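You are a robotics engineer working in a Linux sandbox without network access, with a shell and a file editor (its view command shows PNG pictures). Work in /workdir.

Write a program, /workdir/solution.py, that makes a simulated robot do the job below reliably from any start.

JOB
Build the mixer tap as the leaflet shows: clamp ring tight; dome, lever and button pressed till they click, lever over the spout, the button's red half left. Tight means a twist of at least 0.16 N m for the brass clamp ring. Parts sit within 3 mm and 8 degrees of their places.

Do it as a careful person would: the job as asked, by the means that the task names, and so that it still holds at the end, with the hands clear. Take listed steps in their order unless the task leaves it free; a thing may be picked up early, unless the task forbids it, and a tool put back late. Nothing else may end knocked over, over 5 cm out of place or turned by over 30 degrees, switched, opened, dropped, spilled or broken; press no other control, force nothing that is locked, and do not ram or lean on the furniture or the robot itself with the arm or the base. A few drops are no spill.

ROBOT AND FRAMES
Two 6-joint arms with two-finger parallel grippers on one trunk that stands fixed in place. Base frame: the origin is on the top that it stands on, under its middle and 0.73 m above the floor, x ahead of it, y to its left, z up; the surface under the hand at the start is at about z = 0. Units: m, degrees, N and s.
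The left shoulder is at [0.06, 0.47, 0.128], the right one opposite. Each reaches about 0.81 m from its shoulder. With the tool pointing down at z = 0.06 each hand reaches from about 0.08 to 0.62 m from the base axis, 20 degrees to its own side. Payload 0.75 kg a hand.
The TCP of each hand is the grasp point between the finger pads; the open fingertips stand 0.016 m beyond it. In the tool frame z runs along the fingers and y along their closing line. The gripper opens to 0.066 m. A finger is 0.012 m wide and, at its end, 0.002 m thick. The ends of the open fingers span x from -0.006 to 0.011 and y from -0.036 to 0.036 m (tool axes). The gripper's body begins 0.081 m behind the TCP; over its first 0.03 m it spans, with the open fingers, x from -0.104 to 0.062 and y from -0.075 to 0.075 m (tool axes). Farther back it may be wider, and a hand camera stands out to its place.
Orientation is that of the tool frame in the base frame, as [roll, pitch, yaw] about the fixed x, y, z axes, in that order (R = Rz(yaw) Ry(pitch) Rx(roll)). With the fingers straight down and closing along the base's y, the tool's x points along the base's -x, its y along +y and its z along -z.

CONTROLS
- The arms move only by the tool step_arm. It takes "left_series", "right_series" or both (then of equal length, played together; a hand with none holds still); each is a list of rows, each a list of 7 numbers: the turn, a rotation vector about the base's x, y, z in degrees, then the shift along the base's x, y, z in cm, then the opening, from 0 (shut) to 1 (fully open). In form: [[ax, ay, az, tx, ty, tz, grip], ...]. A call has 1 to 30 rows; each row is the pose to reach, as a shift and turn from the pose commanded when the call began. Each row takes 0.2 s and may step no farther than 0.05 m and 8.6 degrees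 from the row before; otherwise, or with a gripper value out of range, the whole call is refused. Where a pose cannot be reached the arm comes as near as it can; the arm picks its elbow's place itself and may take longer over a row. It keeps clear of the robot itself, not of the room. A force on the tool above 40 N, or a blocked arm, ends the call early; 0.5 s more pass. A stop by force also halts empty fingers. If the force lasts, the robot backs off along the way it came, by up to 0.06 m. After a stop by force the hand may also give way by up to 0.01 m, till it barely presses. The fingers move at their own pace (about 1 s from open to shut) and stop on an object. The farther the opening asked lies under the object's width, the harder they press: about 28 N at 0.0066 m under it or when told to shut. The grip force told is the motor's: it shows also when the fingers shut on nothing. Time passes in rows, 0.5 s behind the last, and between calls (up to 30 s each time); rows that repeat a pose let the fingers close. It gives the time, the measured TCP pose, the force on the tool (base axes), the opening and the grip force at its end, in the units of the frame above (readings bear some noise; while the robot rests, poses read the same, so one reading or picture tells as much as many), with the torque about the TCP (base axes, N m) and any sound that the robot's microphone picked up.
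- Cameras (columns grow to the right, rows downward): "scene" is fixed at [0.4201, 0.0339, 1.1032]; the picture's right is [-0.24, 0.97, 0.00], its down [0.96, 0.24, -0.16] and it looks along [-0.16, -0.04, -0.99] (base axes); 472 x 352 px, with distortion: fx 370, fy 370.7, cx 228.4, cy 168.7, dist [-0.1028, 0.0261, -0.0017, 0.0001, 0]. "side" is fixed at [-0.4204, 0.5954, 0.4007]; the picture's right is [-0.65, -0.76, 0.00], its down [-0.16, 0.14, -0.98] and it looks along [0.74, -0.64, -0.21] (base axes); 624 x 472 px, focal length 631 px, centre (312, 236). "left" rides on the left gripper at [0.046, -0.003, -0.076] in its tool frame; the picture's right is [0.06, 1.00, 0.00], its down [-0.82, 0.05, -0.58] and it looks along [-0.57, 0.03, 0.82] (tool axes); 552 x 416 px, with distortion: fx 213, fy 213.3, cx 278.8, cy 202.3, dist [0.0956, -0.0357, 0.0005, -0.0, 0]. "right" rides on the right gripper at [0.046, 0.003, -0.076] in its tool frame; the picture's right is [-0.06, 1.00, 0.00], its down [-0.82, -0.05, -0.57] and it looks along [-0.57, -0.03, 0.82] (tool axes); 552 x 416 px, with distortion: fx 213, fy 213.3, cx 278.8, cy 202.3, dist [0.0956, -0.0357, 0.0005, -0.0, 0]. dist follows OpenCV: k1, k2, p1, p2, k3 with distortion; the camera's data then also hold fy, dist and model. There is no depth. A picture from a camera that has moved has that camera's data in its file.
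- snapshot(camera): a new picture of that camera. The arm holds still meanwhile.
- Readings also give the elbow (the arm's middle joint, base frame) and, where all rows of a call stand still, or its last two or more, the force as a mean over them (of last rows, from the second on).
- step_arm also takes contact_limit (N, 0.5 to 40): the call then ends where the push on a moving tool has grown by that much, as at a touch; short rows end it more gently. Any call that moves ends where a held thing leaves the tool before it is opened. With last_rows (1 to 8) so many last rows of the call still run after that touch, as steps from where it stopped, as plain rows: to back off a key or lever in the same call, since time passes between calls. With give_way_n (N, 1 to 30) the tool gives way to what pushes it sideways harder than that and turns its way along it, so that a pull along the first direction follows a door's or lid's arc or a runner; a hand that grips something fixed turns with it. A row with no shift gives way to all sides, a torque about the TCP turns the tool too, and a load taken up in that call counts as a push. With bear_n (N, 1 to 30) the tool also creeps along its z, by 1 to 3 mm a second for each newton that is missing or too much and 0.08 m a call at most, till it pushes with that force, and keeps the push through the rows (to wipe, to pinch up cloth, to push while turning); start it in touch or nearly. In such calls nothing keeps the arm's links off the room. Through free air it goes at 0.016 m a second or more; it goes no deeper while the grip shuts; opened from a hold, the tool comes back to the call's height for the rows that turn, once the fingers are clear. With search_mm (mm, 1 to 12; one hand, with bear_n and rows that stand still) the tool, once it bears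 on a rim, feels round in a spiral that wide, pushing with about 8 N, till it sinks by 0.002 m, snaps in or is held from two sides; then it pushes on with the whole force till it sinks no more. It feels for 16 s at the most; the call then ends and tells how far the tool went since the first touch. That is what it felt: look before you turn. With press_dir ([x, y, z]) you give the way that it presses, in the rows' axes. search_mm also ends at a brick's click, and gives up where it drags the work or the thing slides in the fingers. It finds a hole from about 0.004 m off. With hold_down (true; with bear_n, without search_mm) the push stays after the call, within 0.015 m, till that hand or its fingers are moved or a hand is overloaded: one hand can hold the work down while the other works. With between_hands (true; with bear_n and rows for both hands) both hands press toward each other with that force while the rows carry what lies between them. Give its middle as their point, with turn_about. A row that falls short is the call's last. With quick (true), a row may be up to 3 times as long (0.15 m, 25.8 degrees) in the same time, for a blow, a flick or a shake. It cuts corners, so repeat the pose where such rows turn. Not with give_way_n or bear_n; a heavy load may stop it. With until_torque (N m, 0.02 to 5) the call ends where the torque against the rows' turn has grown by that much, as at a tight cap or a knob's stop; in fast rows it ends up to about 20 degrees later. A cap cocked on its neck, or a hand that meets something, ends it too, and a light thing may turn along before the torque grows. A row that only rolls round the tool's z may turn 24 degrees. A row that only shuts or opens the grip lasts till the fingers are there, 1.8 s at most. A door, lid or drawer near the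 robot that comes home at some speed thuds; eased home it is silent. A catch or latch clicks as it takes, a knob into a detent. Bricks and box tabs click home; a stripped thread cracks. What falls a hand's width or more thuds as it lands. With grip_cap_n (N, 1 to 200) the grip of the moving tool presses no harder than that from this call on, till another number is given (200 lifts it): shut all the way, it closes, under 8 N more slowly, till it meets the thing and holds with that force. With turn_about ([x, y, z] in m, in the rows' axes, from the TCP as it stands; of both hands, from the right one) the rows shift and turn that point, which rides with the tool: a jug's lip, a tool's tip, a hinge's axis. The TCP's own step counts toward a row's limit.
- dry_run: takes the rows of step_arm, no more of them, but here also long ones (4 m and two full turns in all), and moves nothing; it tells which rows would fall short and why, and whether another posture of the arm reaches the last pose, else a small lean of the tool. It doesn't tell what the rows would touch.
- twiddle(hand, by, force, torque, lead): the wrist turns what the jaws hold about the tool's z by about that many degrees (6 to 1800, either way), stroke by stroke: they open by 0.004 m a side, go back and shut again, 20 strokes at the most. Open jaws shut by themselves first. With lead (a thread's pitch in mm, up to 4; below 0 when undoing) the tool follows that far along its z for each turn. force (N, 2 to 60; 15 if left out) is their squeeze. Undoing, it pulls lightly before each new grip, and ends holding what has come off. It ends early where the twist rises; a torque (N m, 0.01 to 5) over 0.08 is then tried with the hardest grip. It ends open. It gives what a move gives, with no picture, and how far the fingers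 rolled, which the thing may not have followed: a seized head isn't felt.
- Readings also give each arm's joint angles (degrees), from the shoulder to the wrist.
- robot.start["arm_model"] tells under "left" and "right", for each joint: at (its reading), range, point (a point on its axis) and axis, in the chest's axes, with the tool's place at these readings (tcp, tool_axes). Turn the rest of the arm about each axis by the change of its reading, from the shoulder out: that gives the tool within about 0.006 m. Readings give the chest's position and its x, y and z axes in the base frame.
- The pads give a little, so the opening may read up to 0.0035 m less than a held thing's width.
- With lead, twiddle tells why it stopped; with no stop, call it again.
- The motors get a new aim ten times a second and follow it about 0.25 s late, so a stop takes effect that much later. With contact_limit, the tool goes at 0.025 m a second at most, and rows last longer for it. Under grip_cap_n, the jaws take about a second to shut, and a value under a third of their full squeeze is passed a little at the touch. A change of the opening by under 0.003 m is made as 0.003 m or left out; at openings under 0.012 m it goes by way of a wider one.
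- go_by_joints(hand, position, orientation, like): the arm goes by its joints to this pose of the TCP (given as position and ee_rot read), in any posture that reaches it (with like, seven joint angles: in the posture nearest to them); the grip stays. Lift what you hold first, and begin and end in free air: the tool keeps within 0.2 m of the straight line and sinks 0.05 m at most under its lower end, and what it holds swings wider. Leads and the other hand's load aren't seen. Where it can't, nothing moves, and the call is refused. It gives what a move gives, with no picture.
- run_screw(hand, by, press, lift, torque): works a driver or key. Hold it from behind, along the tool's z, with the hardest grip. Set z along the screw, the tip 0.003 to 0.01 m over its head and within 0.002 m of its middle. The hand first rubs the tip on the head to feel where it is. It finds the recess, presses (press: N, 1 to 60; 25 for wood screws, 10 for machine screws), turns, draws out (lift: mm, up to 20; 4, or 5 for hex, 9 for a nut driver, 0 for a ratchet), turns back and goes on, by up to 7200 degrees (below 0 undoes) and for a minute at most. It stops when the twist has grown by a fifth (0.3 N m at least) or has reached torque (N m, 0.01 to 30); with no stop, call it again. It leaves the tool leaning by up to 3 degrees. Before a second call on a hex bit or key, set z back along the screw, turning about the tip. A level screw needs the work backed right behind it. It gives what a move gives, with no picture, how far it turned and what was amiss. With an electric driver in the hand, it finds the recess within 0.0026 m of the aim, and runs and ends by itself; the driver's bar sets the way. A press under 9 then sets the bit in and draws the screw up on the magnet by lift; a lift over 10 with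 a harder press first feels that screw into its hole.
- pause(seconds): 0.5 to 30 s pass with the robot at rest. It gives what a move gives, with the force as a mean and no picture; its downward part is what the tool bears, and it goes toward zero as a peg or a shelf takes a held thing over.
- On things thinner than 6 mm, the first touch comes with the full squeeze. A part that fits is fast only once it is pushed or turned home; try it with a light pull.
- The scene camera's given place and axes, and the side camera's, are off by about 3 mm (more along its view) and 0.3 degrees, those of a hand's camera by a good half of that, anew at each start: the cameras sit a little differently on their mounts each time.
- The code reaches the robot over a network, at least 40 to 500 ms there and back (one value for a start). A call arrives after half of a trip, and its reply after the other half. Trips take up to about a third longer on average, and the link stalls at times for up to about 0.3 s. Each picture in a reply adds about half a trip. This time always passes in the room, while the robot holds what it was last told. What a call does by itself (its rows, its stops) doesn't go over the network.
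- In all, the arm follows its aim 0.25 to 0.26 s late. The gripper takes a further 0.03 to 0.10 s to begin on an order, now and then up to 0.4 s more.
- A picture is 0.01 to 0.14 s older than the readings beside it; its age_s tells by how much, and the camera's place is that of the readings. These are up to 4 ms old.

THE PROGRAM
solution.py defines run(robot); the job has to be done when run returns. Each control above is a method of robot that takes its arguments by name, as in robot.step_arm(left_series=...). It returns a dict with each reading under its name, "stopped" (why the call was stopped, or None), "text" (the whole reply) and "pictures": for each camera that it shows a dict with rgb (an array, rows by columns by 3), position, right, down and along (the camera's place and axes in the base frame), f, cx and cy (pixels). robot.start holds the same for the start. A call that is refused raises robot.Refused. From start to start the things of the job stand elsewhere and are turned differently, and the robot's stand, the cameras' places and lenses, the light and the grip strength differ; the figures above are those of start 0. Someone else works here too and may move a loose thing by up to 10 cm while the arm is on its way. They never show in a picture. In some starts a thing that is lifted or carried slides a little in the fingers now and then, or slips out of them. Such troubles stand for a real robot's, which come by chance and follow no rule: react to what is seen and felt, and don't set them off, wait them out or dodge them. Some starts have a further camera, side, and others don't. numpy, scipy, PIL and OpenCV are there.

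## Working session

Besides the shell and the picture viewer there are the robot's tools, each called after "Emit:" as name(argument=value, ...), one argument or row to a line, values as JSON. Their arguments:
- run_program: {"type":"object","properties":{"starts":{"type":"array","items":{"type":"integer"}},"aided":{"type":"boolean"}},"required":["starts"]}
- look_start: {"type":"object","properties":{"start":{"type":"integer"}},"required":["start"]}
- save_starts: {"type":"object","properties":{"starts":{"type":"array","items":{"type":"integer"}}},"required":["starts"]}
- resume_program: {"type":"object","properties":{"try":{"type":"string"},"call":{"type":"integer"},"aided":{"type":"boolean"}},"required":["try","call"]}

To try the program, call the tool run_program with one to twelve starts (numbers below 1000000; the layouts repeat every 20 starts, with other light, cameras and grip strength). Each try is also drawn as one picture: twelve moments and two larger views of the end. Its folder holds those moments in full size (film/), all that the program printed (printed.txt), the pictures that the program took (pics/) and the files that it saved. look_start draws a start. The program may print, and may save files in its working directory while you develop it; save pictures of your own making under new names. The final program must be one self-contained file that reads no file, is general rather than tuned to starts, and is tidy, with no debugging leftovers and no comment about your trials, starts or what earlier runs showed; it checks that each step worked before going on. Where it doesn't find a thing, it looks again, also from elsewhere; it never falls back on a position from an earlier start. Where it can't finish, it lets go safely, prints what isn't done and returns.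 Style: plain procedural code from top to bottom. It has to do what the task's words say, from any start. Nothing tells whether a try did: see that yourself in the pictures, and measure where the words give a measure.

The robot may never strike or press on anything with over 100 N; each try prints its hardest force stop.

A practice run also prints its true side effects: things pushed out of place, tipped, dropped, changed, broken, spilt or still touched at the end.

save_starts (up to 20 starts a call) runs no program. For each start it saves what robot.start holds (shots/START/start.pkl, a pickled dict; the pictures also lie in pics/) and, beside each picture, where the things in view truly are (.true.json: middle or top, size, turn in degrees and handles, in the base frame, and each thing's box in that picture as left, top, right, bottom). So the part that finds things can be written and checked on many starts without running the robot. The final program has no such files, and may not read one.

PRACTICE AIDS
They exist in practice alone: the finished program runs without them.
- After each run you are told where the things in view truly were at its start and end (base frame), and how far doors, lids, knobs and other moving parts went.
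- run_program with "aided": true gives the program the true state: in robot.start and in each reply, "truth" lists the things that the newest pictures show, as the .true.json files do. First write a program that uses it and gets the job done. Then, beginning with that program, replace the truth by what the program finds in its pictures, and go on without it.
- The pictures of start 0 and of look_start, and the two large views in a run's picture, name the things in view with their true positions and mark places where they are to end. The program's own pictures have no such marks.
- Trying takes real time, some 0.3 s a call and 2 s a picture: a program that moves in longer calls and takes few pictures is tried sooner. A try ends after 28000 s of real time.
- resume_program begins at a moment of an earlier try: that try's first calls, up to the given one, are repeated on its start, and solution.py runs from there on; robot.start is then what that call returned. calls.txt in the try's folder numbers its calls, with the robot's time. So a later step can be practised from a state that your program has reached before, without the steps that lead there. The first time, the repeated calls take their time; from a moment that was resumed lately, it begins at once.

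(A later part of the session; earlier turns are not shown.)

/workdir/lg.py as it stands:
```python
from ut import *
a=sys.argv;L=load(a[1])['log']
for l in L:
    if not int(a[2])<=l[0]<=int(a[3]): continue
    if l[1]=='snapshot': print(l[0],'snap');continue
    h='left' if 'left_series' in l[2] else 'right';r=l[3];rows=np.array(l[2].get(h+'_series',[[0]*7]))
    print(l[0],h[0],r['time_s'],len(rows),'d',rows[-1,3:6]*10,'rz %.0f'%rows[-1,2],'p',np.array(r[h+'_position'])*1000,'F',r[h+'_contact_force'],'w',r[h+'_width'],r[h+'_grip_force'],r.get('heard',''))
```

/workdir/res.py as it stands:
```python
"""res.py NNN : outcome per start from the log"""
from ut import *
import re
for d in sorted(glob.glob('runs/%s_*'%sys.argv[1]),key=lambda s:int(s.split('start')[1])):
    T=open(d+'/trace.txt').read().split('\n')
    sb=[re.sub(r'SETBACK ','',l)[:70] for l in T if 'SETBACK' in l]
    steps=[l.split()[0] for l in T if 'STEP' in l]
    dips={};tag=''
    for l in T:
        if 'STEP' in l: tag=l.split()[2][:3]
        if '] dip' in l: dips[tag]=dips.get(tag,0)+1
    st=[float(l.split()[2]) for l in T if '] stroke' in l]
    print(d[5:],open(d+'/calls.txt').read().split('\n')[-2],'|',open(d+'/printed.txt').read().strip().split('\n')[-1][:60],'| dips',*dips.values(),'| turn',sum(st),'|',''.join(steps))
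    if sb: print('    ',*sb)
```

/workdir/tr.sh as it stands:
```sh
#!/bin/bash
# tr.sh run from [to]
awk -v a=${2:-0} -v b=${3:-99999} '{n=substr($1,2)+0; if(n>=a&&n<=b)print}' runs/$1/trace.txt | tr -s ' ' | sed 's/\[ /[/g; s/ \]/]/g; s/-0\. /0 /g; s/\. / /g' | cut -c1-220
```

```bash
cd /workdir && ls && cat fin.sh && python3 res.py 047 2>&1 | tail -40
```

```text
B.pkl
H.pkl
S.pkl
ba0.py
ba1.py
dev
dims.py
ed.py
fin.sh
fing.py
fit0.py
fr.py
fr2.py
fr3.py
geo.py
lg.py
lint.py
m1.py
mk.sh
mont.py
old
ov.py
pics
pm.py
pp.py
res.py
rod.sh
runs
shots
solution.py
start0
sv.py
t1.py
t10.py
t11.py
t11b.py
t12.py
t13.py
t14.py
t15.py
t16.py
t17.py
t18.py
t19.py
t2.py
t20.py
t21.py
t22.py
t23.py
t24.py
t25.py
t26.py
t27.py
t28.py
t29.py
t3.py
t30.py
t31.py
t32.py
t33.py
t34.py
t35.py
t36.py
t37.py
t38.py
t39.py
t4.py
t40.py
t5.py
t6.py
t7.py
t8.py
t9.py
tr.sh
tt.py
ut.py
v
x0.py
x1.py
x2.py
x3.py
x4.py
x5.py
x6.py
x7.py
#!/bin/bash
# the final file: no tracing
cat dev/[a-l]_*.py | grep -v '^\s*trace(' | sed 's/^def main(robot):/def run(robot):/' > solution.py
python3 -c "import ast;ast.parse(open('solution.py').read())" && grep -c "" solution.py && grep -n "trace\|vs(" solution.py
047_start277 582 854.6 s step_arm | The tap is built. | dips 1 1 1 1 1 1 1 1 | turn 1085.0 | [33][73][218][320][382][423][480][532]
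     [187] cartridge stopped in row 3 (left hand): the force on the tool pa
047_start283 543 839.6 s step_arm | The tap is built. | dips 1 1 1 1 1 1 6 1 | turn 1085.0 | [34][67][121][192][254][296][357][499]
047_start286 539 769.1 s step_arm | The tap is built. | dips 1 1 5 1 1 1 2 1 | turn 1097.0 | [34][77][122][248][323][357][417][480]
047_start287 721 1051.4 s step_arm | The tap is built. | dips 1 2 1 1 1 2 1 1 | turn 1097.0 | [33][79][163][255][338][413][504][666]
     [355] limiter ring stopped in row 3 (left hand): the held thing left t [372] limiter ring stopped in row 6 (left hand): the held thing left t [523] button stopped in row 6 (right hand): the held thing left the to [544] button stopped in row 5 (right hand): the held thing left the to
047_start288 574 760.0 s step_arm | The tap is built. | dips 1 2 2 1 1 1 2 1 | turn 1084.0 | [34][65][142][238][298][330][416][517]
047_start289 503 685.7 s step_arm | The tap is built. | dips 1 1 1 1 1 1 1 1 | turn 1098.0 | [33][88][147][225][285][351][402][458]
     [44] foot seal it is not in the fingers
047_start290 642 943.6 s step_arm | The tap is built. | dips 1 1 2 2 2 3 1 3 | turn 1094.0 | [34][72][182][289][367][415][519][568]
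     [118] cartridge stopped in row 7 (left hand): the force on the tool pa [187] clamp ring it has moved
047_start291 522 776.5 s step_arm | The tap is built. | dips 1 2 1 1 1 1 1 1 | turn 1086.0 | [34][75][152][230][289][339][400][471]
     [296] limiter ring it has moved
047_start292 508 876.0 s step_arm | The tap is built. | dips 1 1 1 1 1 1 1 1 | turn 1081.0 | [33][65][132][215][277][320][402][453]
     [69] cartridge it has moved [335] lever stopped in row 4 (right hand): the held thing left the too
047_start293 488 673.9 s step_arm | The tap is built. | dips 1 1 1 1 1 1 1 1 | turn 1073.0 | [34][77][123][197][257][292][372][437]
047_start294 563 792.6 s step_arm | The tap is built. | dips 1 1 1 1 3 1 2 1 | turn 1083.0 | [33][77][159][246][305][376][429][512]
047_start295 543 846.1 s step_arm | The tap is built. | dips 1 1 1 1 1 1 3 1 | turn 1082.0 | [34][80][129][193][257][293][371][489]
     [39] foot seal it has moved
```

```bash
cd /workdir && ./tr.sh 047_start290 108 135 2>&1 | cut -c1-220 | head -60; python3 lg.py 047_start290 114 124 2>&1 | cut -c1-260 | head -40
```

```text
[118] >> step_arm stopped in row 7 (left hand): the force on the tool passed its limit at 40 N (the readings are from after the stop); the commanded pose is now the measured one
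[118] SETBACK cartridge stopped in row 7 (left hand): the force on the tool passed its limit at 40 N (the readings are from after the stop); the commanded pose is now the measured one
[120] plan left 0.216 lean 9.48 yaws None 60.0
[128] plan left 0.0002 lean 0.0 yaws None -15.0
[130] inspect cartridge 0: 1.63 ERR [-5.2 -1 -0.] yaw -63 | true [268.3 416.3 0.] tilt 0
[130] plan left 0.467 lean 18.0 yaws None 45.0
[132] sight 0.818 0.728 ERR [-4.6 -1.1 -0.1] yaw -63 | true [268.3 416.3 0.] tilt 0
[132] lug 0.651 0.0294 ERR [-4.6 -1.1 -0.1] yaw 11 | true [268.3 416.3 0.] tilt 0
[132] plan left 0.645 lean 10.0 yaws -115.0 90.1
[134] sight 0.95 0.763 ERR [-4.3 -0.8 -0.2] yaw 0 | true [268.3 416.3 0.] tilt 0
114 l 196.2 4 d [ 1.8  0.9 -5.8] rz -0 p [171.2 -58.3 180.1] F [-4.8, 2.5, 24.4] w 0.008 26.3 
115 l 197.5 3 d [ 1.8  1.1 -5.3] rz -0 p [170.9 -58.  179.3] F [-5.3, 4.4, 26.6] w 0.008 25.7 
116 l 199.0 4 d [ 1.8  1.2 -5.7] rz -0 p [169.7 -56.9 178. ] F [-6.0, 4.4, 27.9] w 0.0082 25.8 
117 l 200.6 4 d [ 2.2  0.9 -5.9] rz -0 p [170.7 -57.3 163.6] F [-2.9, -2.1, 24.7] w 0.0082 26.1 
118 l 202.9 7 d [ -0.    0.9 -13.9] rz -0 p [171.  -59.  158.5] F [0.8, 0.0, 0.9] w 0.0082 26.5 
119 l 204.2 3 d [0. 0. 0.] rz 0 p [170.9 -59.  158.5] F [0.4, 1.9, 1.4] w 0.008 25.7 
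120 l 205.8 4 d [-0.3  0.7 39.3] rz -1 p [170.1 -57.5 200.2] F [-1.6, 5.1, -2.6] w 0.008 26.4 
121 l 212.1 27 d [278.  413.7  -3.5] rz 153 p [448.3 352.5 193.4] F [4.0, -1.7, 0.1] w 0.008 26.2 
122 l 214.1 6 d [   3.     1.2 -110.8] rz 2 p [451.1 354.3  91.8] F [1.0, 0.0, 0.2] w 0.008 25.8 
123 l 215.4 3 d [  0.7  -0.4 -20.2] rz 0 p [450.3 355.1  69.8] F [-1.6, -0.5, -0.1] w 0.008 26.1 
124 l 216.6 2 d [-0.5  0.2 -3.7] rz 0 p [449.9 355.4  65.9] F [-2.4, 1.1, -0.7] w 0.008 26.2 
```

```bash
cd /workdir && ./fin.sh; awk 'length>120' solution.py; python3 lint.py; wc solution.py; sed -n 1,420p solution.py
```

```text
1973
once new_arm; once hand_view; once board_outline; once warmth; once camera_at_tap; once sight_fingers; once visible_edges; once edge_strength; once forearm_balls; once tints; once stencil; once find_tap; once on_even_ground; once lug_signs; once survey; once note_neighbours; once inspect; once in_stand; once leads; once find_lug; once perches; once sight_in_tube; once sight_on_tap; once line_up; once put_on; once easiest_way; once set_upright; once bring; once straighten; once screw_down; once is_placed; once advance; once fit; once withdraw; unused def run

keys never read set()
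 1973 12937 98357 solution.py
"""Builds the mixer tap: seal, cartridge, clamp ring, dome, limiter ring, lever, button, rod.

Lengths are in metres and poses are 4 x 4 matrices. Each arm first calibrates itself against the
tap's board, so that a "pose" below is where the hand truly is, not where its motors read it.
"""
from collections import Counter
from itertools import product

import cv2
import numpy as np
from scipy import ndimage
from scipy.spatial.transform import Rotation

MM = 0.001
DEG = np.pi / 180
DOWN = np.diag([-1.0, 1.0, -1.0, 1.0])


class Setback(Exception):
    """A step went wrong in a way that calls for looking again and starting it afresh."""


# ---------------------------------------------------------------- geometry

def shift(x=0.0, y=0.0, z=0.0):
    pose = np.eye(4)
    pose[:3, 3] = x, y, z
    return pose


def turn(vector):
    pose = np.eye(4)
    pose[:3, :3] = cv2.Rodrigues(np.array(vector, float))[0]
    return pose


def spin(angle):
    return turn([0, 0, angle])


def inverse(pose):
    return np.linalg.inv(pose)


def apply(pose, points):
    return np.asarray(points) @ pose[:3, :3].T + pose[:3, 3]


def nudged(pose, step):
    """The pose shifted by step[:3] and turned about its own origin by step[3:]."""
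    out = turn(step[3:]) @ pose
    out[:3, 3] = pose[:3, 3] + step[:3]
    return out


def difference(pose, start):
    """The step that nudges start into pose."""
    vector = Rotation.from_matrix(pose[:3, :3] @ start[:3, :3].T).as_rotvec()
    return np.r_[pose[:3, 3] - start[:3, 3], vector]


def wrapped(angle, period=2 * np.pi):
    return (angle + period / 2) % period - period / 2


def heading(pose):
    """The turn about the vertical, of an upright part or of a hand that points down."""
    return np.arctan2(-pose[0, 1], pose[1, 1])


def tilt(pose):
    return np.arccos(np.clip(pose[2, 2], -1, 1))


def raised(pose, rise):
    return shift(0, 0, rise) @ pose


def at_height(pose, height):
    return raised(pose, height - pose[2, 3])


def apart(pose, other):
    return np.hypot(*(pose - other)[:2, 3])


def hand_down(point, yaw):
    return shift(*point) @ spin(yaw) @ DOWN


# ---------------------------------------------------------------- the arms' kinematics

JOINTS = [0, 1, 3, 4, 5, 6]
PLAY = np.array([0.15, 0.55, 0.42, 0.2, 0.2, 0.2]) * DEG   # how far a moving joint trails its aim
STIFFNESS = np.array([43.0, 265.0, 227.0, 10.0, 37.0, 10.4])   # N m per radian
TOUCH = 4.0   # a push above this, in N, is more than friction
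# What an arm calibrates, with the spread expected: joint offsets (6), bending of shoulder and
# elbow (2), the camera's place on the hand (6), and the arm's x, y and turn about the tap (3).
SPREAD = np.r_[np.array([0.5, 0.4, 0.6, 1.5, 1.5, 2.5, 0.3, 0.3]) * DEG,
               [2 * MM] * 3, [0.2 * DEG] * 3, 10 * MM, 10 * MM, 1.5 * DEG]


def new_arm(robot, name, tap):
    start = robot.start
    model = start["arm_model"][name]
    chest = np.array(start["chest position"])
    axes = np.array(model["axis"], float)[JOINTS]
    home = shift(*(chest + model["tcp"]))
    home[:3, :3] = Rotation.from_matrix(np.array(model["tool_axes"]).T).as_matrix()
    arm = dict(robot=robot, name=name, side=1 if name == "left" else -1, home=home,
               axes=axes / np.linalg.norm(axes, axis=1)[:, None],
               points=np.array(model["point"])[JOINTS] + chest,
               at=np.array(model["at"])[JOINTS] * DEG,
               limits=np.array(model["range"])[JOINTS] * DEG,
               lag=np.zeros(6), grip=1.0, fix=np.zeros(len(SPREAD)), doubt=np.diag(SPREAD ** 2),
               tap=tap, clicks=0, held=None, parked=False, snags=[])
    arm["limits"][4, 0] = 18 * DEG   # the wrist is kept bent, clear of its singular posture
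    take_readings(arm, start)
    arm["mount"] = inverse(arm["read"]) @ stated_pose(start["pictures"][name])
    return arm


def take_readings(arm, reply):
    name = arm["name"]
    arm["read"] = shift(*reply[name + "_position"])
    arm["read"][:3, :3] = Rotation.from_euler("xyz", reply[name + "_ee_rot"], degrees=True).as_matrix()
    arm["joints"] = np.array(reply[name + "_joint angles"])[JOINTS] * DEG
    arm["width"] = reply[name + "_width"]
    arm["push"] = reply[name + "_contact_force"][2]
    arm["twist"] = reply[name + "_torque"][2]
    heard = str(reply.get("heard") or "")
    arm["clicks"] += heard.count("snap") + heard.count("click") - heard.count("pop")


def forward(arm, joints):
    """The tool's pose at these joint angles, and its Jacobian."""
    chain, axes, points = np.eye(4), [], []
    for axis, point, angle in zip(arm["axes"], arm["points"], joints - arm["at"]):
        axes.append(chain[:3, :3] @ axis)
        points.append(apply(chain, point))
        link = turn(axis * angle)
        link[:3, 3] = point - link[:3, :3] @ point
        chain = chain @ link
    tool = chain @ arm["home"]
    return tool, np.hstack([np.cross(axes, tool[:3, 3] - points), axes]).T


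def solve_joints(arm, pose, joints):
    """The joint angles for a pose, found from a guess; None where there are none."""
    for _ in range(25):
        tool, jacobian = forward(arm, joints)
        error = difference(pose, tool)
        if np.abs(error).max() < 1e-5:
            return joints
        step = np.linalg.solve(jacobian.T @ jacobian + 1e-7 * np.eye(6), jacobian.T @ error)
        joints = joints + step * min(1.0, 0.5 / np.abs(step).max())
    return None


def reach_out(joints):
    """How level the upper arm and the forearm lie, which is what bends them."""
    return np.sin(joints[1] + 11.3 * DEG), np.sin(joints[1] + joints[2])


def joint_error(joints, fix):
    upper, fore = reach_out(joints)
    return fix[:6] + [0, fix[6] * upper, fix[7] * fore, 0, 0, 0]


def sag(joints):
    upper, fore = reach_out(joints)
    return np.array([0, 0.8 * upper + 0.45 * fore, 0.45 * fore, 0, 0, 0]) * DEG


def footing(arm, fix):
    """How the arm as a whole stands off its nominal place."""
    return nudged(arm["tap"], np.r_[fix[14:16], 0, 0, 0, fix[16]]) @ inverse(arm["tap"])


def true_pose(arm, read=None, joints=None, fix=None):
    """Where the tool truly is at a reading (the newest, if none is given)."""
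    read = arm["read"] if read is None else read
    joints = arm["joints"] if joints is None else joints
    fix = arm["fix"] if fix is None else fix
    bent = forward(arm, joints + joint_error(joints, fix))[0]
    return footing(arm, fix) @ bent @ inverse(forward(arm, joints)[0]) @ read


def to_wrist(arm, pose):
    return apply(pose, [0, 0, -0.2]) - arm["points"][1]


def bearing(arm, point):
    """The direction of a point from the shoulder, which is the hand's yaw at no roll."""
    return np.arctan2(point[1] - arm["points"][1][1], point[0] - arm["points"][1][0])


def joints_for(arm, pose, margin=2 * DEG):
    """The joint readings that put the tool truly at this pose; None if it is out of reach."""
    pose = inverse(footing(arm, arm["fix"])) @ pose
    away = to_wrist(arm, pose)
    swing = -arm["side"] * np.arctan2(away[1], away[0])
    roll = wrapped(swing + arm["side"] * heading(pose))
    joints = solve_joints(arm, pose, np.array([swing, 0.4, 1.2, 0.0, 1.55, roll]))
    if joints is None:
        return None
    joints = joints - joint_error(joints, arm["fix"])
    joints[5] = wrapped(joints[5])
    low, high = arm["limits"].T
    return joints if np.all(joints > low + margin) and np.all(joints < high - margin) else None


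# ---------------------------------------------------------------- moving

def play_rows(arm, steps, **options):
    """Sends steps (shift and turn from the present aim); False if the twist asked for ends them."""
    rows = [[*map(float, step[3:] / DEG), *map(float, step[:3] * 100), float(arm["grip"])]
            for step in np.array(steps, float)]
    reply = arm["robot"].step_arm(**{arm["name"] + "_series": rows}, **options)
    take_readings(arm, reply)
    stop = reply["stopped"] or ("out of reach" if "out of reach" in reply["text"] else None)
    if stop:
        arm["lag"] = np.zeros(6)
        if "until_torque" not in options:
            raise Setback(stop)
    return not stop


def fine_joints(arm):
    """The joint angles worked out from the pose, which is read more finely than they are."""
    joints = solve_joints(arm, arm["read"], arm["joints"])
    return arm["joints"] if joints is None else joints


def way_between(arm, first, last, count):
    """Poses from one posture to another: the wrist swings round the shoulder and the TCP rises evenly."""
    ends = [forward(arm, joints)[0] for joints in (first, last)]
    radii = [np.hypot(*to_wrist(arm, end)[:2]) for end in ends]
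    poses = []
    for share in np.linspace(0, 1, count + 1):
        blend = np.array([1 - share, share])
        pose = forward(arm, blend @ [first, last])[0]
        away = to_wrist(arm, pose)[:2]
        pose[:2, 3] += away * (blend @ radii / np.hypot(*away) - 1)
        poses.append(at_height(pose, blend @ [end[2, 3] for end in ends]))
    return poses


def drive(arm, goal, pace=0.022, load=0.0, **options):
    """Takes the joints to these readings, aiming past them by their play, their sag and what
    they yield to a downward push of load newtons."""
    before = fine_joints(arm)
    moving = (np.abs(goal - before) > 0.04 * DEG) | (load > 0)
    first = before + arm["lag"] - sag(before)
    beyond = -load * forward(arm, goal)[1][2] / STIFFNESS if load else PLAY * np.sign(goal - before)
    last = np.where(moving, goal + beyond - sag(goal), first)
    rough = way_between(arm, first, last, 8)
    legs = np.array([difference(b, a) for a, b in zip(rough, rough[1:])])
    count = 1 + int(8 * max(np.linalg.norm(legs[:, :3], axis=1).max() / pace,
                            np.linalg.norm(legs[:, 3:], axis=1).max() / (8 * DEG)))
    poses = way_between(arm, first, last, count)
    for begin in range(0, count, 30):
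        if not play_rows(arm, [difference(pose, poses[begin]) for pose in poses[begin + 1:begin + 31]], **options):
            return False
    after = fine_joints(arm)
    arm["lag"] = last + sag(after) - after
    if load == 0 and arm["push"] < TOUCH:
        trailing = PLAY * np.sign(after - before)
        arm["lag"] = np.where(np.abs(after - before) > 2 * DEG,
                              np.clip(arm["lag"], trailing - 0.1 * DEG, trailing + 0.1 * DEG),
                              np.clip(arm["lag"], -PLAY - 0.1 * DEG, PLAY + 0.1 * DEG))
    return True


def move(arm, pose, pace, load=0.0):
    goal = joints_for(arm, pose)
    if goal is None:
        raise Setback("out of reach")
    drive(arm, goal, pace, load)


def ease_off(arm):
    """Aims the joints at where they are, so that the hand presses on nothing."""
    for _ in range(3):
        aim = fine_joints(arm) - sag(arm["joints"])
        pose, jacobian = forward(arm, aim)
        step = difference(pose, forward(arm, aim + arm["lag"])[0])
        play_rows(arm, [step / 3, step * 2 / 3, step])
        if arm["push"] < TOUCH:
            break
        arm["lag"] = -arm["push"] * jacobian[2] / STIFFNESS
    arm["lag"] = np.zeros(6)


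def set_grip(arm, width, **options):
    arm["grip"] = float(np.clip(width / 0.066, 0, 1))
    play_rows(arm, np.zeros((2, 6)), **options)


# ---------------------------------------------------------------- cameras

def stated_pose(picture):
    pose = shift(*picture["position"])
    axes = np.array([picture["right"], picture["down"], picture["along"]], float)
    pose[:3, :3] = Rotation.from_matrix(axes.T).as_matrix()
    return pose


def as_view(picture):
    return dict(rgb=np.asarray(picture["rgb"], np.float32), pose=stated_pose(picture),
                focal=np.array([picture["f"], picture.get("fy", picture["f"])]),
                centre=np.array([picture["cx"], picture["cy"]]) - 0.5,
                dist=np.array(picture.get("dist", np.zeros(5)), float))


def camera_pose(arm, view, fix):
    return true_pose(arm, view["read"], view["joints"], fix) @ nudged(arm["mount"], fix[8:14])


def hand_view(arm, picture):
    view = as_view(picture)
    view.update(read=view["pose"] @ inverse(arm["mount"]), joints=arm["joints"], width=arm["width"])
    place_view(arm, view)
    return view


def place_view(arm, view, pose=None):
    view["pose"] = camera_pose(arm, view, arm["fix"]) if pose is None else pose
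    view["tool"] = view["pose"] @ inverse(nudged(arm["mount"], arm["fix"][8:14]))


def look(arm):
    return hand_view(arm, arm["robot"].snapshot(camera=arm["name"])["pictures"][arm["name"]])


def project(view, points, pose=None):
    """The pixels of points; far outside the picture for those that the lens cannot see."""
    local = apply(inverse(view["pose"] if pose is None else pose), points)
    depth = np.maximum(local[..., 2], 1e-6)
    x, y = local[..., 0] / depth, local[..., 1] / depth
    k1, k2, p1, p2, k3 = view["dist"]
    square = np.minimum(x * x + y * y, 3.0)
    gain = 1 + square * (k1 + square * (k2 + square * k3))
    bent = np.stack([x * gain + 2 * p1 * x * y + p2 * (square + 2 * x * x),
                     y * gain + 2 * p2 * x * y + p1 * (square + 2 * y * y)], -1)
    return np.where((square < 3.0)[..., None], bent * view["focal"] + view["centre"], -999.0)


def sample(image, pixels):
    """The image's values at a two-dimensional array of pixels; NaN outside it."""
    pixels = pixels.astype(np.float32)
    return cv2.remap(image, pixels[..., 0], pixels[..., 1], cv2.INTER_LINEAR,
                     borderMode=cv2.BORDER_CONSTANT, borderValue=(np.nan,) * 3)


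def edge_normals(view, points, tangents, pose=None):
    pixels = project(view, points, pose)
    along = project(view, points + 1e-4 * tangents, pose) - pixels
    along /= np.linalg.norm(along, axis=1)[:, None] + 1e-12
    return pixels, np.c_[along[:, 1], -along[:, 0]]


def profiles(image, pixels, normals, reach):
    """The image along each normal, in steps of half a pixel."""
    offsets = np.arange(-reach, reach + 0.1, 0.5)
    spots = pixels[:, None] + offsets[:, None] * normals[:, None]
    aside = np.c_[-normals[:, 1], normals[:, 0]][:, None]
    return offsets, sum(sample(image, spots + k * aside) for k in (-1, 0, 1)) / 3


def peaks(offsets, strength):
    """Where each profile is strongest, to a fraction of a step, and how strong."""
    best = np.clip(strength.argmax(1), 1, len(offsets) - 2)
    a, b, c = (strength[np.arange(len(best)), best + k] for k in (-1, 0, 1))
    return offsets[best] + 0.5 * np.clip(0.5 * (a - c) / np.minimum(a - 2 * b + c, -1e-9), -1, 1), b


def robust_step(slopes, errors, noise, reach, prior, so_far):
    """A least-squares step that disregards stray edges; also its information and residuals."""
    step = np.zeros(slopes.shape[1])
    for scale in reach * np.array([0.6, 0.4, 0.25, 0.18, 0.18]):
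        weights = (1 + ((errors - slopes @ step) / max(scale, 0.6)) ** 2) ** -2.0 / noise ** 2
        information = slopes.T @ (slopes * weights[:, None])
        step = np.linalg.solve(information + prior, slopes.T @ (weights * errors) - prior @ so_far)
    return step, information, errors - slopes @ step


def segment(a, b, count):
    a, b = np.array(a, float), np.array(b, float)
    parts = (np.arange(count) + 0.5) / count
    return np.c_[a + parts[:, None] * (b - a), np.tile((b - a) / np.linalg.norm(b - a), (count, 1))]


# ---------------------------------------------------------------- calibration on the tap's board

# The tap's frame lies on its axis at table height, with the spout along -x.
BOARD_X, BOARD_Y, BOARD_TOP = (-0.105, 0.065), (-0.1, 0.1), 0.018


def board_outline(eye):
    """Points and tangents of the board's outline as seen from eye, in the tap's frame."""
    (x0, x1), (y0, y1) = BOARD_X, BOARD_Y
    sides = [((x0, y0), (x1, y0), eye[1] > y0), ((x1, y0), (x1, y1), eye[0] < x1),
             ((x1, y1), (x0, y1), eye[1] < y1), ((x0, y1), (x0, y0), eye[0] > x0)]
    edges = np.vstack([segment([*a, BOARD_TOP * top], [*b, BOARD_TOP * top], 55) for a, b, top in sides])
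    return edges[:, :3], edges[:, 3:]


def warmth(rgb):
    return (rgb[..., 0] - rgb[..., 2]) / (rgb[..., 0] + rgb[..., 2] + 30)


def fit_board(view, guess, doubt):
    """The camera's pose in the tap's frame from the board's edges, the information in them, the
    pull that they exert against the guess, and how many edge points agree."""
    pose, prior = guess, np.linalg.inv(doubt)
    for stage, reach in enumerate([40, 7, 4, 3]):
        points, tangents = board_outline(pose[:3, 3])
        pixels, normals = edge_normals(view, points, tangents, pose)
        slopes = np.stack([((project(view, points, nudged(pose, step)) - pixels) * normals).sum(1) / 1e-6
```

Emit:
run_program(
  starts=[296,297,298,299,300,301,302,303,304,305,306,307],
)

```text
start 296: the program ran to its end; ended at 1176 s after 701 calls; force stops 0; side effects: none; picture: runs/048_start296/film.png
truly, at the start (base frame, m): rubber foot seal middle [0.307, 0.216, 0.004], turned -44.0 degrees; tap cartridge middle [0.192, 0.236, 0.031], turned -116.0 degrees; red limiter ring middle [0.201, 0.361, 0.005], turned 41.0 degrees; pop-up waste rod middle [0.415, -0.2, 0.049], turned -90.0 degrees; brass clamp ring middle [0.378, 0.146, 0.01], turned -117.0 degrees; chrome dome middle [0.226, -0.21, 0.018], turned 90.0 degrees; tap lever middle [0.422, -0.34, 0.015], turned 81.0 degrees; hot and cold button middle [0.162, -0.07, 0.007], turned -133.0 degrees; mixer tap leaflet middle [0.588, 0.119, 0.133], turned -79.0 degrees
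truly, at the end (base frame, m): rubber foot seal middle [0.335, 0.0, 0.086], turned 158.0 degrees; tap cartridge middle [0.336, 0.0, 0.121], turned -92.0 degrees; red limiter ring middle [0.335, -0.001, 0.139], turned 180.0 degrees; pop-up waste rod middle [0.385, 0.0, 0.063], turned 51.0 degrees; brass clamp ring middle [0.335, 0.0, 0.116], turned 100.0 degrees; chrome dome middle [0.335, 0.0, 0.118], turned -76.0 degrees; tap lever middle [0.303, -0.001, 0.15], turned -88.0 degrees; hot and cold button middle [0.334, 0.0, 0.167], turned -91.0 degrees; mixer tap leaflet middle [0.588, 0.119, 0.133], turned -79.0 degrees
The tap is built.

start 297: the program ran to its end; ended at 756 s after 581 calls; force stops 0; side effects: none; picture: runs/048_start297/film.png
truly, at the start (base frame, m): rubber foot seal middle [0.314, 0.337, 0.004], turned 150.0 degrees; tap cartridge middle [0.434, 0.266, 0.031], turned 114.0 degrees; red limiter ring middle [0.175, 0.103, 0.005], turned 27.0 degrees; pop-up waste rod middle [0.415, -0.2, 0.049], turned -90.0 degrees; brass clamp ring middle [0.475, 0.046, 0.01], turned 155.0 degrees; chrome dome middle [0.219, -0.243, 0.018], turned -15.0 degrees; tap lever middle [0.433, -0.32, 0.015], turned 135.0 degrees; hot and cold button middle [0.45, -0.143, 0.007], turned 60.0 degrees; mixer tap leaflet middle [0.642, 0.005, 0.133], turned -89.0 degrees
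truly, at the end (base frame, m): rubber foot seal middle [0.335, 0.0, 0.086], turned -92.0 degrees; tap cartridge middle [0.336, 0.0, 0.121], turned -92.0 degrees; red limiter ring middle [0.335, 0.0, 0.138], turned 108.0 degrees; pop-up waste rod middle [0.385, 0.0, 0.063], turned -81.0 degrees; brass clamp ring middle [0.335, 0.0, 0.116], turned 122.0 degrees; chrome dome middle [0.335, 0.0, 0.118], turned -179.0 degrees; tap lever middle [0.304, -0.001, 0.15], turned -89.0 degrees; hot and cold button middle [0.335, 0.0, 0.166], turned -92.0 degrees
limiter ring: stopped in row 6 (left hand): the held thing left the tool; the commanded pose is now the measured one
The tap is built.

start 298: the program ran to its end; ended at 737 s after 547 calls; force stops 0; side effects: none; picture: runs/048_start298/film.png
truly, at the start (base frame, m): rubber foot seal middle [0.141, 0.238, 0.004], turned 142.0 degrees; tap cartridge middle [0.032, 0.248, 0.031], turned -85.0 degrees; red limiter ring middle [0.34, 0.213, 0.005], turned -137.0 degrees; pop-up waste rod middle [0.365, -0.15, 0.049], turned -90.0 degrees; brass clamp ring middle [0.233, 0.241, 0.01], turned 145.0 degrees; chrome dome middle [0.189, -0.089, 0.018], turned -100.0 degrees; tap lever middle [0.255, -0.227, 0.015], turned 106.0 degrees; hot and cold button middle [0.383, -0.09, 0.007], turned 73.0 degrees; mixer tap leaflet middle [0.556, 0.114, 0.133], turned -105.0 degrees
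truly, at the end (base frame, m): rubber foot seal middle [0.285, 0.051, 0.086], turned 156.0 degrees; tap cartridge middle [0.286, 0.05, 0.121], turned -92.0 degrees; red limiter ring middle [0.285, 0.05, 0.138], turned 175.0 degrees; pop-up waste rod middle [0.335, 0.05, 0.063], turned 41.0 degrees; brass clamp ring middle [0.285, 0.05, 0.116], turned 86.0 degrees; chrome dome middle [0.285, 0.05, 0.118], turned -55.0 degrees; tap lever middle [0.253, 0.05, 0.15], turned -90.0 degrees; hot and cold button middle [0.284, 0.05, 0.166], turned -92.0 degrees; mixer tap leaflet middle [0.556, 0.114, 0.133], turned -105.0 degrees
The tap is built.

start 299: the program ran to its end; ended at 1115 s after 837 calls; force stops 0; side effects: none; picture: runs/048_start299/film.png
truly, at the start (base frame, m): rubber foot seal middle [0.404, 0.018, 0.004], turned 44.0 degrees; tap cartridge middle [0.169, 0.328, 0.031], turned -3.0 degrees; red limiter ring middle [0.426, 0.152, 0.005], turned -123.0 degrees; pop-up waste rod middle [0.365, -0.15, 0.049], turned -90.0 degrees; brass clamp ring middle [0.038, 0.284, 0.01], turned -166.0 degrees; chrome dome middle [0.118, -0.087, 0.018], turned 81.0 degrees; tap lever middle [0.356, -0.264, 0.015], turned -137.0 degrees; hot and cold button middle [0.238, -0.177, 0.007], turned -162.0 degrees; mixer tap leaflet middle [0.591, 0.084, 0.133], turned -91.0 degrees
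truly, at the end (base frame, m): rubber foot seal middle [0.285, 0.05, 0.086], turned 15.0 degrees; tap cartridge middle [0.286, 0.05, 0.121], turned -94.0 degrees; red limiter ring middle [0.285, 0.05, 0.138], turned -172.0 degrees; pop-up waste rod middle [0.335, 0.051, 0.063], turned -95.0 degrees; brass clamp ring middle [0.285, 0.05, 0.116], turned 164.0 degrees; chrome dome middle [0.285, 0.05, 0.118], turned -158.0 degrees; tap lever middle [0.254, 0.051, 0.15], turned -92.0 degrees; hot and cold button middle [0.285, 0.05, 0.166], turned -91.0 degrees
cartridge: it has moved
dome: stopped in row 6 (left hand): the held thing left the tool; the commanded pose is now the measured one
waste rod: stopped in row 1 (right hand): the held thing left the tool; the commanded pose is now the measured one
The tap is built.

start 300: the program ran to its end; ended at 816 s after 591 calls; force stops 0; side effects: none; picture: runs/048_start300/film.png
truly, at the start (base frame, m): rubber foot seal middle [0.458, -0.017, 0.004], turned 137.0 degrees; tap cartridge middle [0.458, 0.24, 0.031], turned -145.0 degrees; red limiter ring middle [0.373, 0.169, 0.005], turned -56.0 degrees; pop-up waste rod middle [0.415, -0.2, 0.049], turned -90.0 degrees; brass clamp ring middle [0.214, 0.379, 0.01], turned -87.0 degrees; chrome dome middle [0.246, -0.185, 0.018], turned -20.0 degrees; tap lever middle [0.348, -0.364, 0.015], turned -176.0 degrees; hot and cold button middle [0.415, -0.29, 0.007], turned 70.0 degrees; mixer tap leaflet middle [0.612, 0.019, 0.133], turned -87.0 degrees
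truly, at the end (base frame, m): tap cartridge middle [0.336, 0.0, 0.121], turned -94.0 degrees; red limiter ring middle [0.335, 0.0, 0.138], turned 82.0 degrees; pop-up waste rod middle [0.385, 0.0, 0.063], turned 67.0 degrees; brass clamp ring middle [0.335, 0.0, 0.116], turned 97.0 degrees; chrome dome middle [0.335, 0.0, 0.118], turned -143.0 degrees; tap lever middle [0.303, 0.001, 0.15], turned -91.0 degrees; hot and cold button middle [0.334, 0.0, 0.166], turned -89.0 degrees
cartridge: it has moved
clamp ring: stopped in row 4 (left hand): the held thing left the tool; the commanded pose is now the measured one
The tap is built.

start 301: the program ran to its end; ended at 756 s after 553 calls; force stops 0; side effects: none; picture: runs/048_start301/film.png
truly, at the start (base frame, m): rubber foot seal middle [0.534, 0.051, 0.004], turned 113.0 degrees; tap cartridge middle [0.348, 0.382, 0.031], turned 97.0 degrees; red limiter ring middle [0.075, 0.178, 0.005], turned 116.0 degrees; pop-up waste rod middle [0.465, -0.15, 0.049], turned -90.0 degrees; brass clamp ring middle [0.298, 0.276, 0.01], turned -21.0 degrees; chrome dome middle [0.318, -0.115, 0.018], turned 9.0 degrees; tap lever middle [0.466, -0.287, 0.015], turned 71.0 degrees; hot and cold button middle [0.473, -0.094, 0.007], turned -167.0 degrees; mixer tap leaflet middle [0.68, 0.062, 0.133], turned -92.0 degrees
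truly, at the end (base frame, m): rubber foot seal middle [0.386, 0.05, 0.086], turned 131.0 degrees; tap cartridge middle [0.386, 0.05, 0.121], turned -91.0 degrees; red limiter ring middle [0.384, 0.05, 0.138], turned -63.0 degrees; pop-up waste rod middle [0.435, 0.051, 0.063], turned 50.0 degrees; brass clamp ring middle [0.385, 0.05, 0.116], turned 171.0 degrees; chrome dome middle [0.385, 0.05, 0.118], turned -36.0 degrees; tap lever middle [0.353, 0.05, 0.15], turned -91.0 degrees; hot and cold button middle [0.384, 0.05, 0.166], turned -93.0 degrees
The tap is built.

start 302: the program ran to its end; ended at 728 s after 512 calls; force stops 0; side effects: none; picture: runs/048_start302/film.png
truly, at the start (base frame, m): rubber foot seal middle [0.091, 0.124, 0.004], turned 138.0 degrees; tap cartridge middle [0.286, 0.096, 0.031], turned -111.0 degrees; red limiter ring middle [0.223, 0.219, 0.005], turned 48.0 degrees; pop-up waste rod middle [0.265, -0.2, 0.049], turned -90.0 degrees; brass clamp ring middle [0.273, 0.329, 0.01], turned -174.0 degrees; chrome dome middle [0.084, -0.167, 0.018], turned 89.0 degrees; tap lever middle [0.228, -0.351, 0.015], turned -117.0 degrees; hot and cold button middle [0.252, -0.274, 0.007], turned 72.0 degrees; mixer tap leaflet middle [0.463, 0.075, 0.133], turned -99.0 degrees
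truly, at the end (base frame, m): rubber foot seal middle [0.185, 0.001, 0.086], turned 151.0 degrees; tap cartridge middle [0.186, 0.0, 0.121], turned -85.0 degrees; red limiter ring middle [0.185, 0.0, 0.138], turned 25.0 degrees; pop-up waste rod middle [0.235, 0.0, 0.063], turned -133.0 degrees; brass clamp ring middle [0.185, 0.0, 0.116], turned 65.0 degrees; chrome dome middle [0.185, 0.0, 0.118], turned -16.0 degrees; tap lever middle [0.154, -0.003, 0.15], turned -85.0 degrees; hot and cold button middle [0.185, -0.001, 0.166], turned -90.0 degrees; mixer tap leaflet middle [0.463, 0.075, 0.133], turned -99.0 degrees
clamp ring: it has moved
The tap is built.

start 303: the program ran to its end; ended at 838 s after 546 calls; force stops 1, the hardest at 41 N; side effects: none; picture: runs/048_start303/film.png
truly, at the start (base frame, m): rubber foot seal middle [0.048, 0.216, 0.004], turned -167.0 degrees; tap cartridge middle [0.269, 0.312, 0.031], turned 130.0 degrees; red limiter ring middle [0.154, 0.335, 0.005], turned -111.0 degrees; pop-up waste rod middle [0.265, -0.15, 0.049], turned -90.0 degrees; brass clamp ring middle [0.249, 0.219, 0.01], turned -85.0 degrees; chrome dome middle [0.036, -0.102, 0.018], turned 96.0 degrees; tap lever middle [0.266, -0.228, 0.015], turned 109.0 degrees; hot and cold button middle [0.309, -0.075, 0.007], turned 85.0 degrees; mixer tap leaflet middle [0.451, 0.125, 0.133], turned -88.0 degrees
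truly, at the end (base frame, m): rubber foot seal middle [0.186, 0.051, 0.086], turned -152.0 degrees; tap cartridge middle [0.187, 0.049, 0.121], turned -90.0 degrees; red limiter ring middle [0.185, 0.049, 0.138], turned -171.0 degrees; pop-up waste rod middle [0.235, 0.05, 0.063], turned 175.0 degrees; brass clamp ring middle [0.185, 0.05, 0.116], turned -174.0 degrees; chrome dome middle [0.185, 0.05, 0.118], turned 6.0 degrees; tap lever middle [0.154, 0.05, 0.15], turned -90.0 degrees; hot and cold button middle [0.185, 0.049, 0.166], turned -92.0 degrees; mixer tap leaflet middle [0.451, 0.125, 0.133], turned -88.0 degrees
cartridge: stopped in row 2 (left hand): the force on the tool passed its limit at 41 N (the readings are from after the stop); the commanded pose is now the measured one
The tap is built.

start 304: the program ran to its end; ended at 895 s after 680 calls; force stops 0; side effects: none; picture: runs/048_start304/film.png
truly, at the start (base frame, m): rubber foot seal middle [0.321, 0.203, 0.004], turned 9.0 degrees; tap cartridge middle [0.292, 0.371, 0.031], turned -89.0 degrees; red limiter ring middle [0.425, 0.051, 0.005], turned 95.0 degrees; pop-up waste rod middle [0.365, -0.15, 0.049], turned -90.0 degrees; brass clamp ring middle [0.134, 0.268, 0.01], turned -27.0 degrees; chrome dome middle [0.215, -0.197, 0.018], turned -148.0 degrees; tap lever middle [0.289, -0.376, 0.015], turned -89.0 degrees; hot and cold button middle [0.424, -0.189, 0.007], turned -166.0 degrees; mixer tap leaflet middle [0.562, 0.056, 0.133], turned -87.0 degrees
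truly, at the end (base frame, m): rubber foot seal middle [0.284, 0.05, 0.086], turned 30.0 degrees; tap cartridge middle [0.286, 0.05, 0.121], turned -93.0 degrees; red limiter ring middle [0.285, 0.05, 0.138], turned 0.0 degrees; pop-up waste rod middle [0.335, 0.05, 0.063], turned 41.0 degrees; brass clamp ring middle [0.285, 0.05, 0.116], turned 46.0 degrees; chrome dome middle [0.285, 0.05, 0.118], turned -134.0 degrees; tap lever middle [0.253, 0.052, 0.15], turned -94.0 degrees; hot and cold button middle [0.284, 0.05, 0.166], turned -93.0 degrees
cartridge: it has moved
dome: it does not go in
dome: stopped in row 22 (right hand): the held thing left the tool; the commanded pose is now the measured one
The tap is built.

start 305: the program ran to its end; ended at 691 s after 490 calls; force stops 0; side effects: none; picture: runs/048_start305/film.png
truly, at the start (base frame, m): rubber foot seal middle [0.445, 0.378, 0.004], turned 38.0 degrees; tap cartridge middle [0.414, 0.165, 0.031], turned -46.0 degrees; red limiter ring middle [0.206, 0.268, 0.005], turned 67.0 degrees; pop-up waste rod middle [0.415, -0.2, 0.049], turned -90.0 degrees; brass clamp ring middle [0.131, 0.124, 0.01], turned 131.0 degrees; chrome dome middle [0.178, -0.218, 0.018], turned -99.0 degrees; tap lever middle [0.454, -0.401, 0.015], turned -35.0 degrees; hot and cold button middle [0.288, -0.145, 0.007], turned -40.0 degrees; mixer tap leaflet middle [0.593, 0.094, 0.133], turned -85.0 degrees
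truly, at the end (base frame, m): rubber foot seal middle [0.335, 0.0, 0.086], turned 85.0 degrees; tap cartridge middle [0.336, 0.0, 0.121], turned -92.0 degrees; red limiter ring middle [0.334, 0.0, 0.138], turned -144.0 degrees; pop-up waste rod middle [0.385, 0.0, 0.063], turned -65.0 degrees; brass clamp ring middle [0.335, 0.0, 0.116], turned -64.0 degrees; chrome dome middle [0.335, 0.0, 0.118], turned 97.0 degrees; tap lever middle [0.304, 0.001, 0.15], turned -92.0 degrees; hot and cold button middle [0.335, 0.0, 0.166], turned -94.0 degrees
The tap is built.

start 306: the program ran to its end; ended at 863 s after 593 calls; force stops 0; side effects: none; picture: runs/048_start306/film.png
truly, at the start (base frame, m): rubber foot seal middle [0.238, 0.424, 0.004], turned 43.0 degrees; tap cartridge middle [0.253, 0.278, 0.031], turned 7.0 degrees; red limiter ring middle [0.23, 0.216, 0.005], turned 20.0 degrees; pop-up waste rod middle [0.265, -0.15, 0.049], turned -90.0 degrees; brass clamp ring middle [0.316, 0.006, 0.01], turned -116.0 degrees; chrome dome middle [-0.082, -0.077, 0.018], turned 41.0 degrees; tap lever middle [0.204, -0.343, 0.015], turned 42.0 degrees; hot and cold button middle [0.072, -0.226, 0.007], turned -122.0 degrees; mixer tap leaflet middle [0.481, 0.087, 0.133], turned -90.0 degrees
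truly, at the end (base frame, m): rubber foot seal middle [0.185, 0.05, 0.086], turned -16.0 degrees; tap cartridge middle [0.186, 0.05, 0.121], turned -93.0 degrees; red limiter ring middle [0.185, 0.05, 0.138], turned -10.0 degrees; pop-up waste rod middle [0.235, 0.05, 0.063], turned 177.0 degrees; brass clamp ring middle [0.185, 0.05, 0.116], turned -148.0 degrees; chrome dome middle [0.185, 0.05, 0.118], turned 130.0 degrees; tap lever middle [0.154, 0.051, 0.15], turned -93.0 degrees; hot and cold button middle [0.185, 0.05, 0.166], turned -91.0 degrees; mixer tap leaflet middle [0.481, 0.087, 0.133], turned -90.0 degrees
dome: stopped in row 4 (right hand): the held thing left the tool; the commanded pose is now the measured one
button: stopped in row 10 (right hand): the held thing left the tool; the commanded pose is now the measured one
The tap is built.

start 307: the program ran to its end; ended at 731 s after 524 calls; force stops 0; side effects: none; picture: runs/048_start307/film.png
truly, at the start (base frame, m): rubber foot seal middle [0.443, 0.031, 0.004], turned 41.0 degrees; tap cartridge middle [0.252, 0.215, 0.031], turned 28.0 degrees; red limiter ring middle [0.332, 0.338, 0.005], turned 52.0 degrees; pop-up waste rod middle [0.415, -0.2, 0.049], turned -90.0 degrees; brass clamp ring middle [0.45, 0.175, 0.01], turned -26.0 degrees; chrome dome middle [0.218, -0.15, 0.018], turned 63.0 degrees; tap lever middle [0.209, -0.415, 0.015], turned -151.0 degrees; hot and cold button middle [0.479, -0.132, 0.007], turned -134.0 degrees; mixer tap leaflet middle [0.647, -0.081, 0.133], turned -91.0 degrees
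truly, at the end (base frame, m): rubber foot seal middle [0.335, 0.001, 0.086], turned -20.0 degrees; tap cartridge middle [0.336, 0.0, 0.121], turned -92.0 degrees; red limiter ring middle [0.335, -0.001, 0.138], turned 175.0 degrees; pop-up waste rod middle [0.385, 0.0, 0.063], turned 127.0 degrees; brass clamp ring middle [0.335, 0.0, 0.116], turned -136.0 degrees; chrome dome middle [0.335, 0.0, 0.118], turned -118.0 degrees; tap lever middle [0.303, 0.0, 0.15], turned -90.0 degrees; hot and cold button middle [0.334, 0.0, 0.166], turned -92.0 degrees
The tap is built.
```

View /workdir/runs/048_start296/film.png

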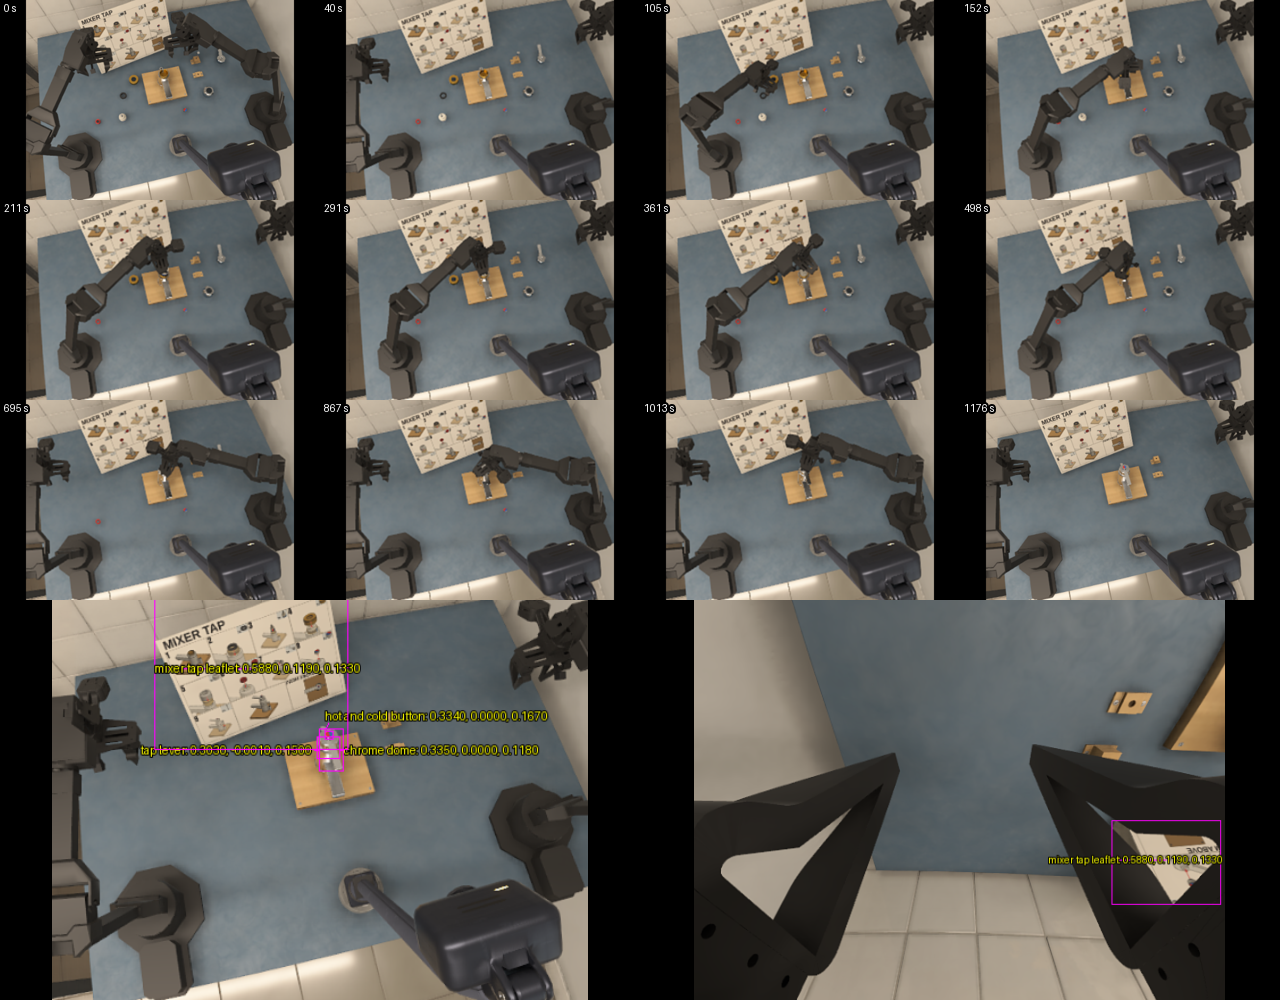

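```bash
cd /workdir; ls runs/048_start296; cat runs/048_start296/printed.txt | head; head -5 runs/048_start296/calls.txt | cut -c1-300; tail -5 runs/048_start296/calls.txt | cut -c1-300; cat t29.py; ls runs/048_start296/pics | wc -l
```

```text
calls.txt
film
film.png
pics
printed.txt
solution.py
The tap is built.
1 2.6 s step_arm
2 7.8 s step_arm
3 8.3 s snapshot
4 9.7 s snapshot
5 15.4 s step_arm
697 1166.5 s step_arm
698 1166.9 s snapshot
699 1168.8 s step_arm
700 1170.0 s step_arm
701 1176.1 s step_arm
from ut import *
import pickle
for d in sorted(glob.glob('runs/%s_*'%sys.argv[1])):
    L=pickle.load(open(d+'/log.pkl','rb'))
    if 'waste rod' not in L['rooms']: continue
    c0=L['rooms']['waste rod'][0]; out=[]
    for c,n,k,r in L['log']:
        if c>c0 and r.get('truth'):
            t={x['name']:x for x in r['truth']}
            b=t.get('hot and cold button'); l=t.get('tap lever')
            if b and l:
                s=(b['foot_top_z'],b['tilt'],l['foot_top_z'],l['tilt'])
                if not out or out[-1]!=s: out.append(s)
    print(d[5:],*out, [r['heard'] for c,n,k,r in L['log'] if r.get('heard')])
260
```

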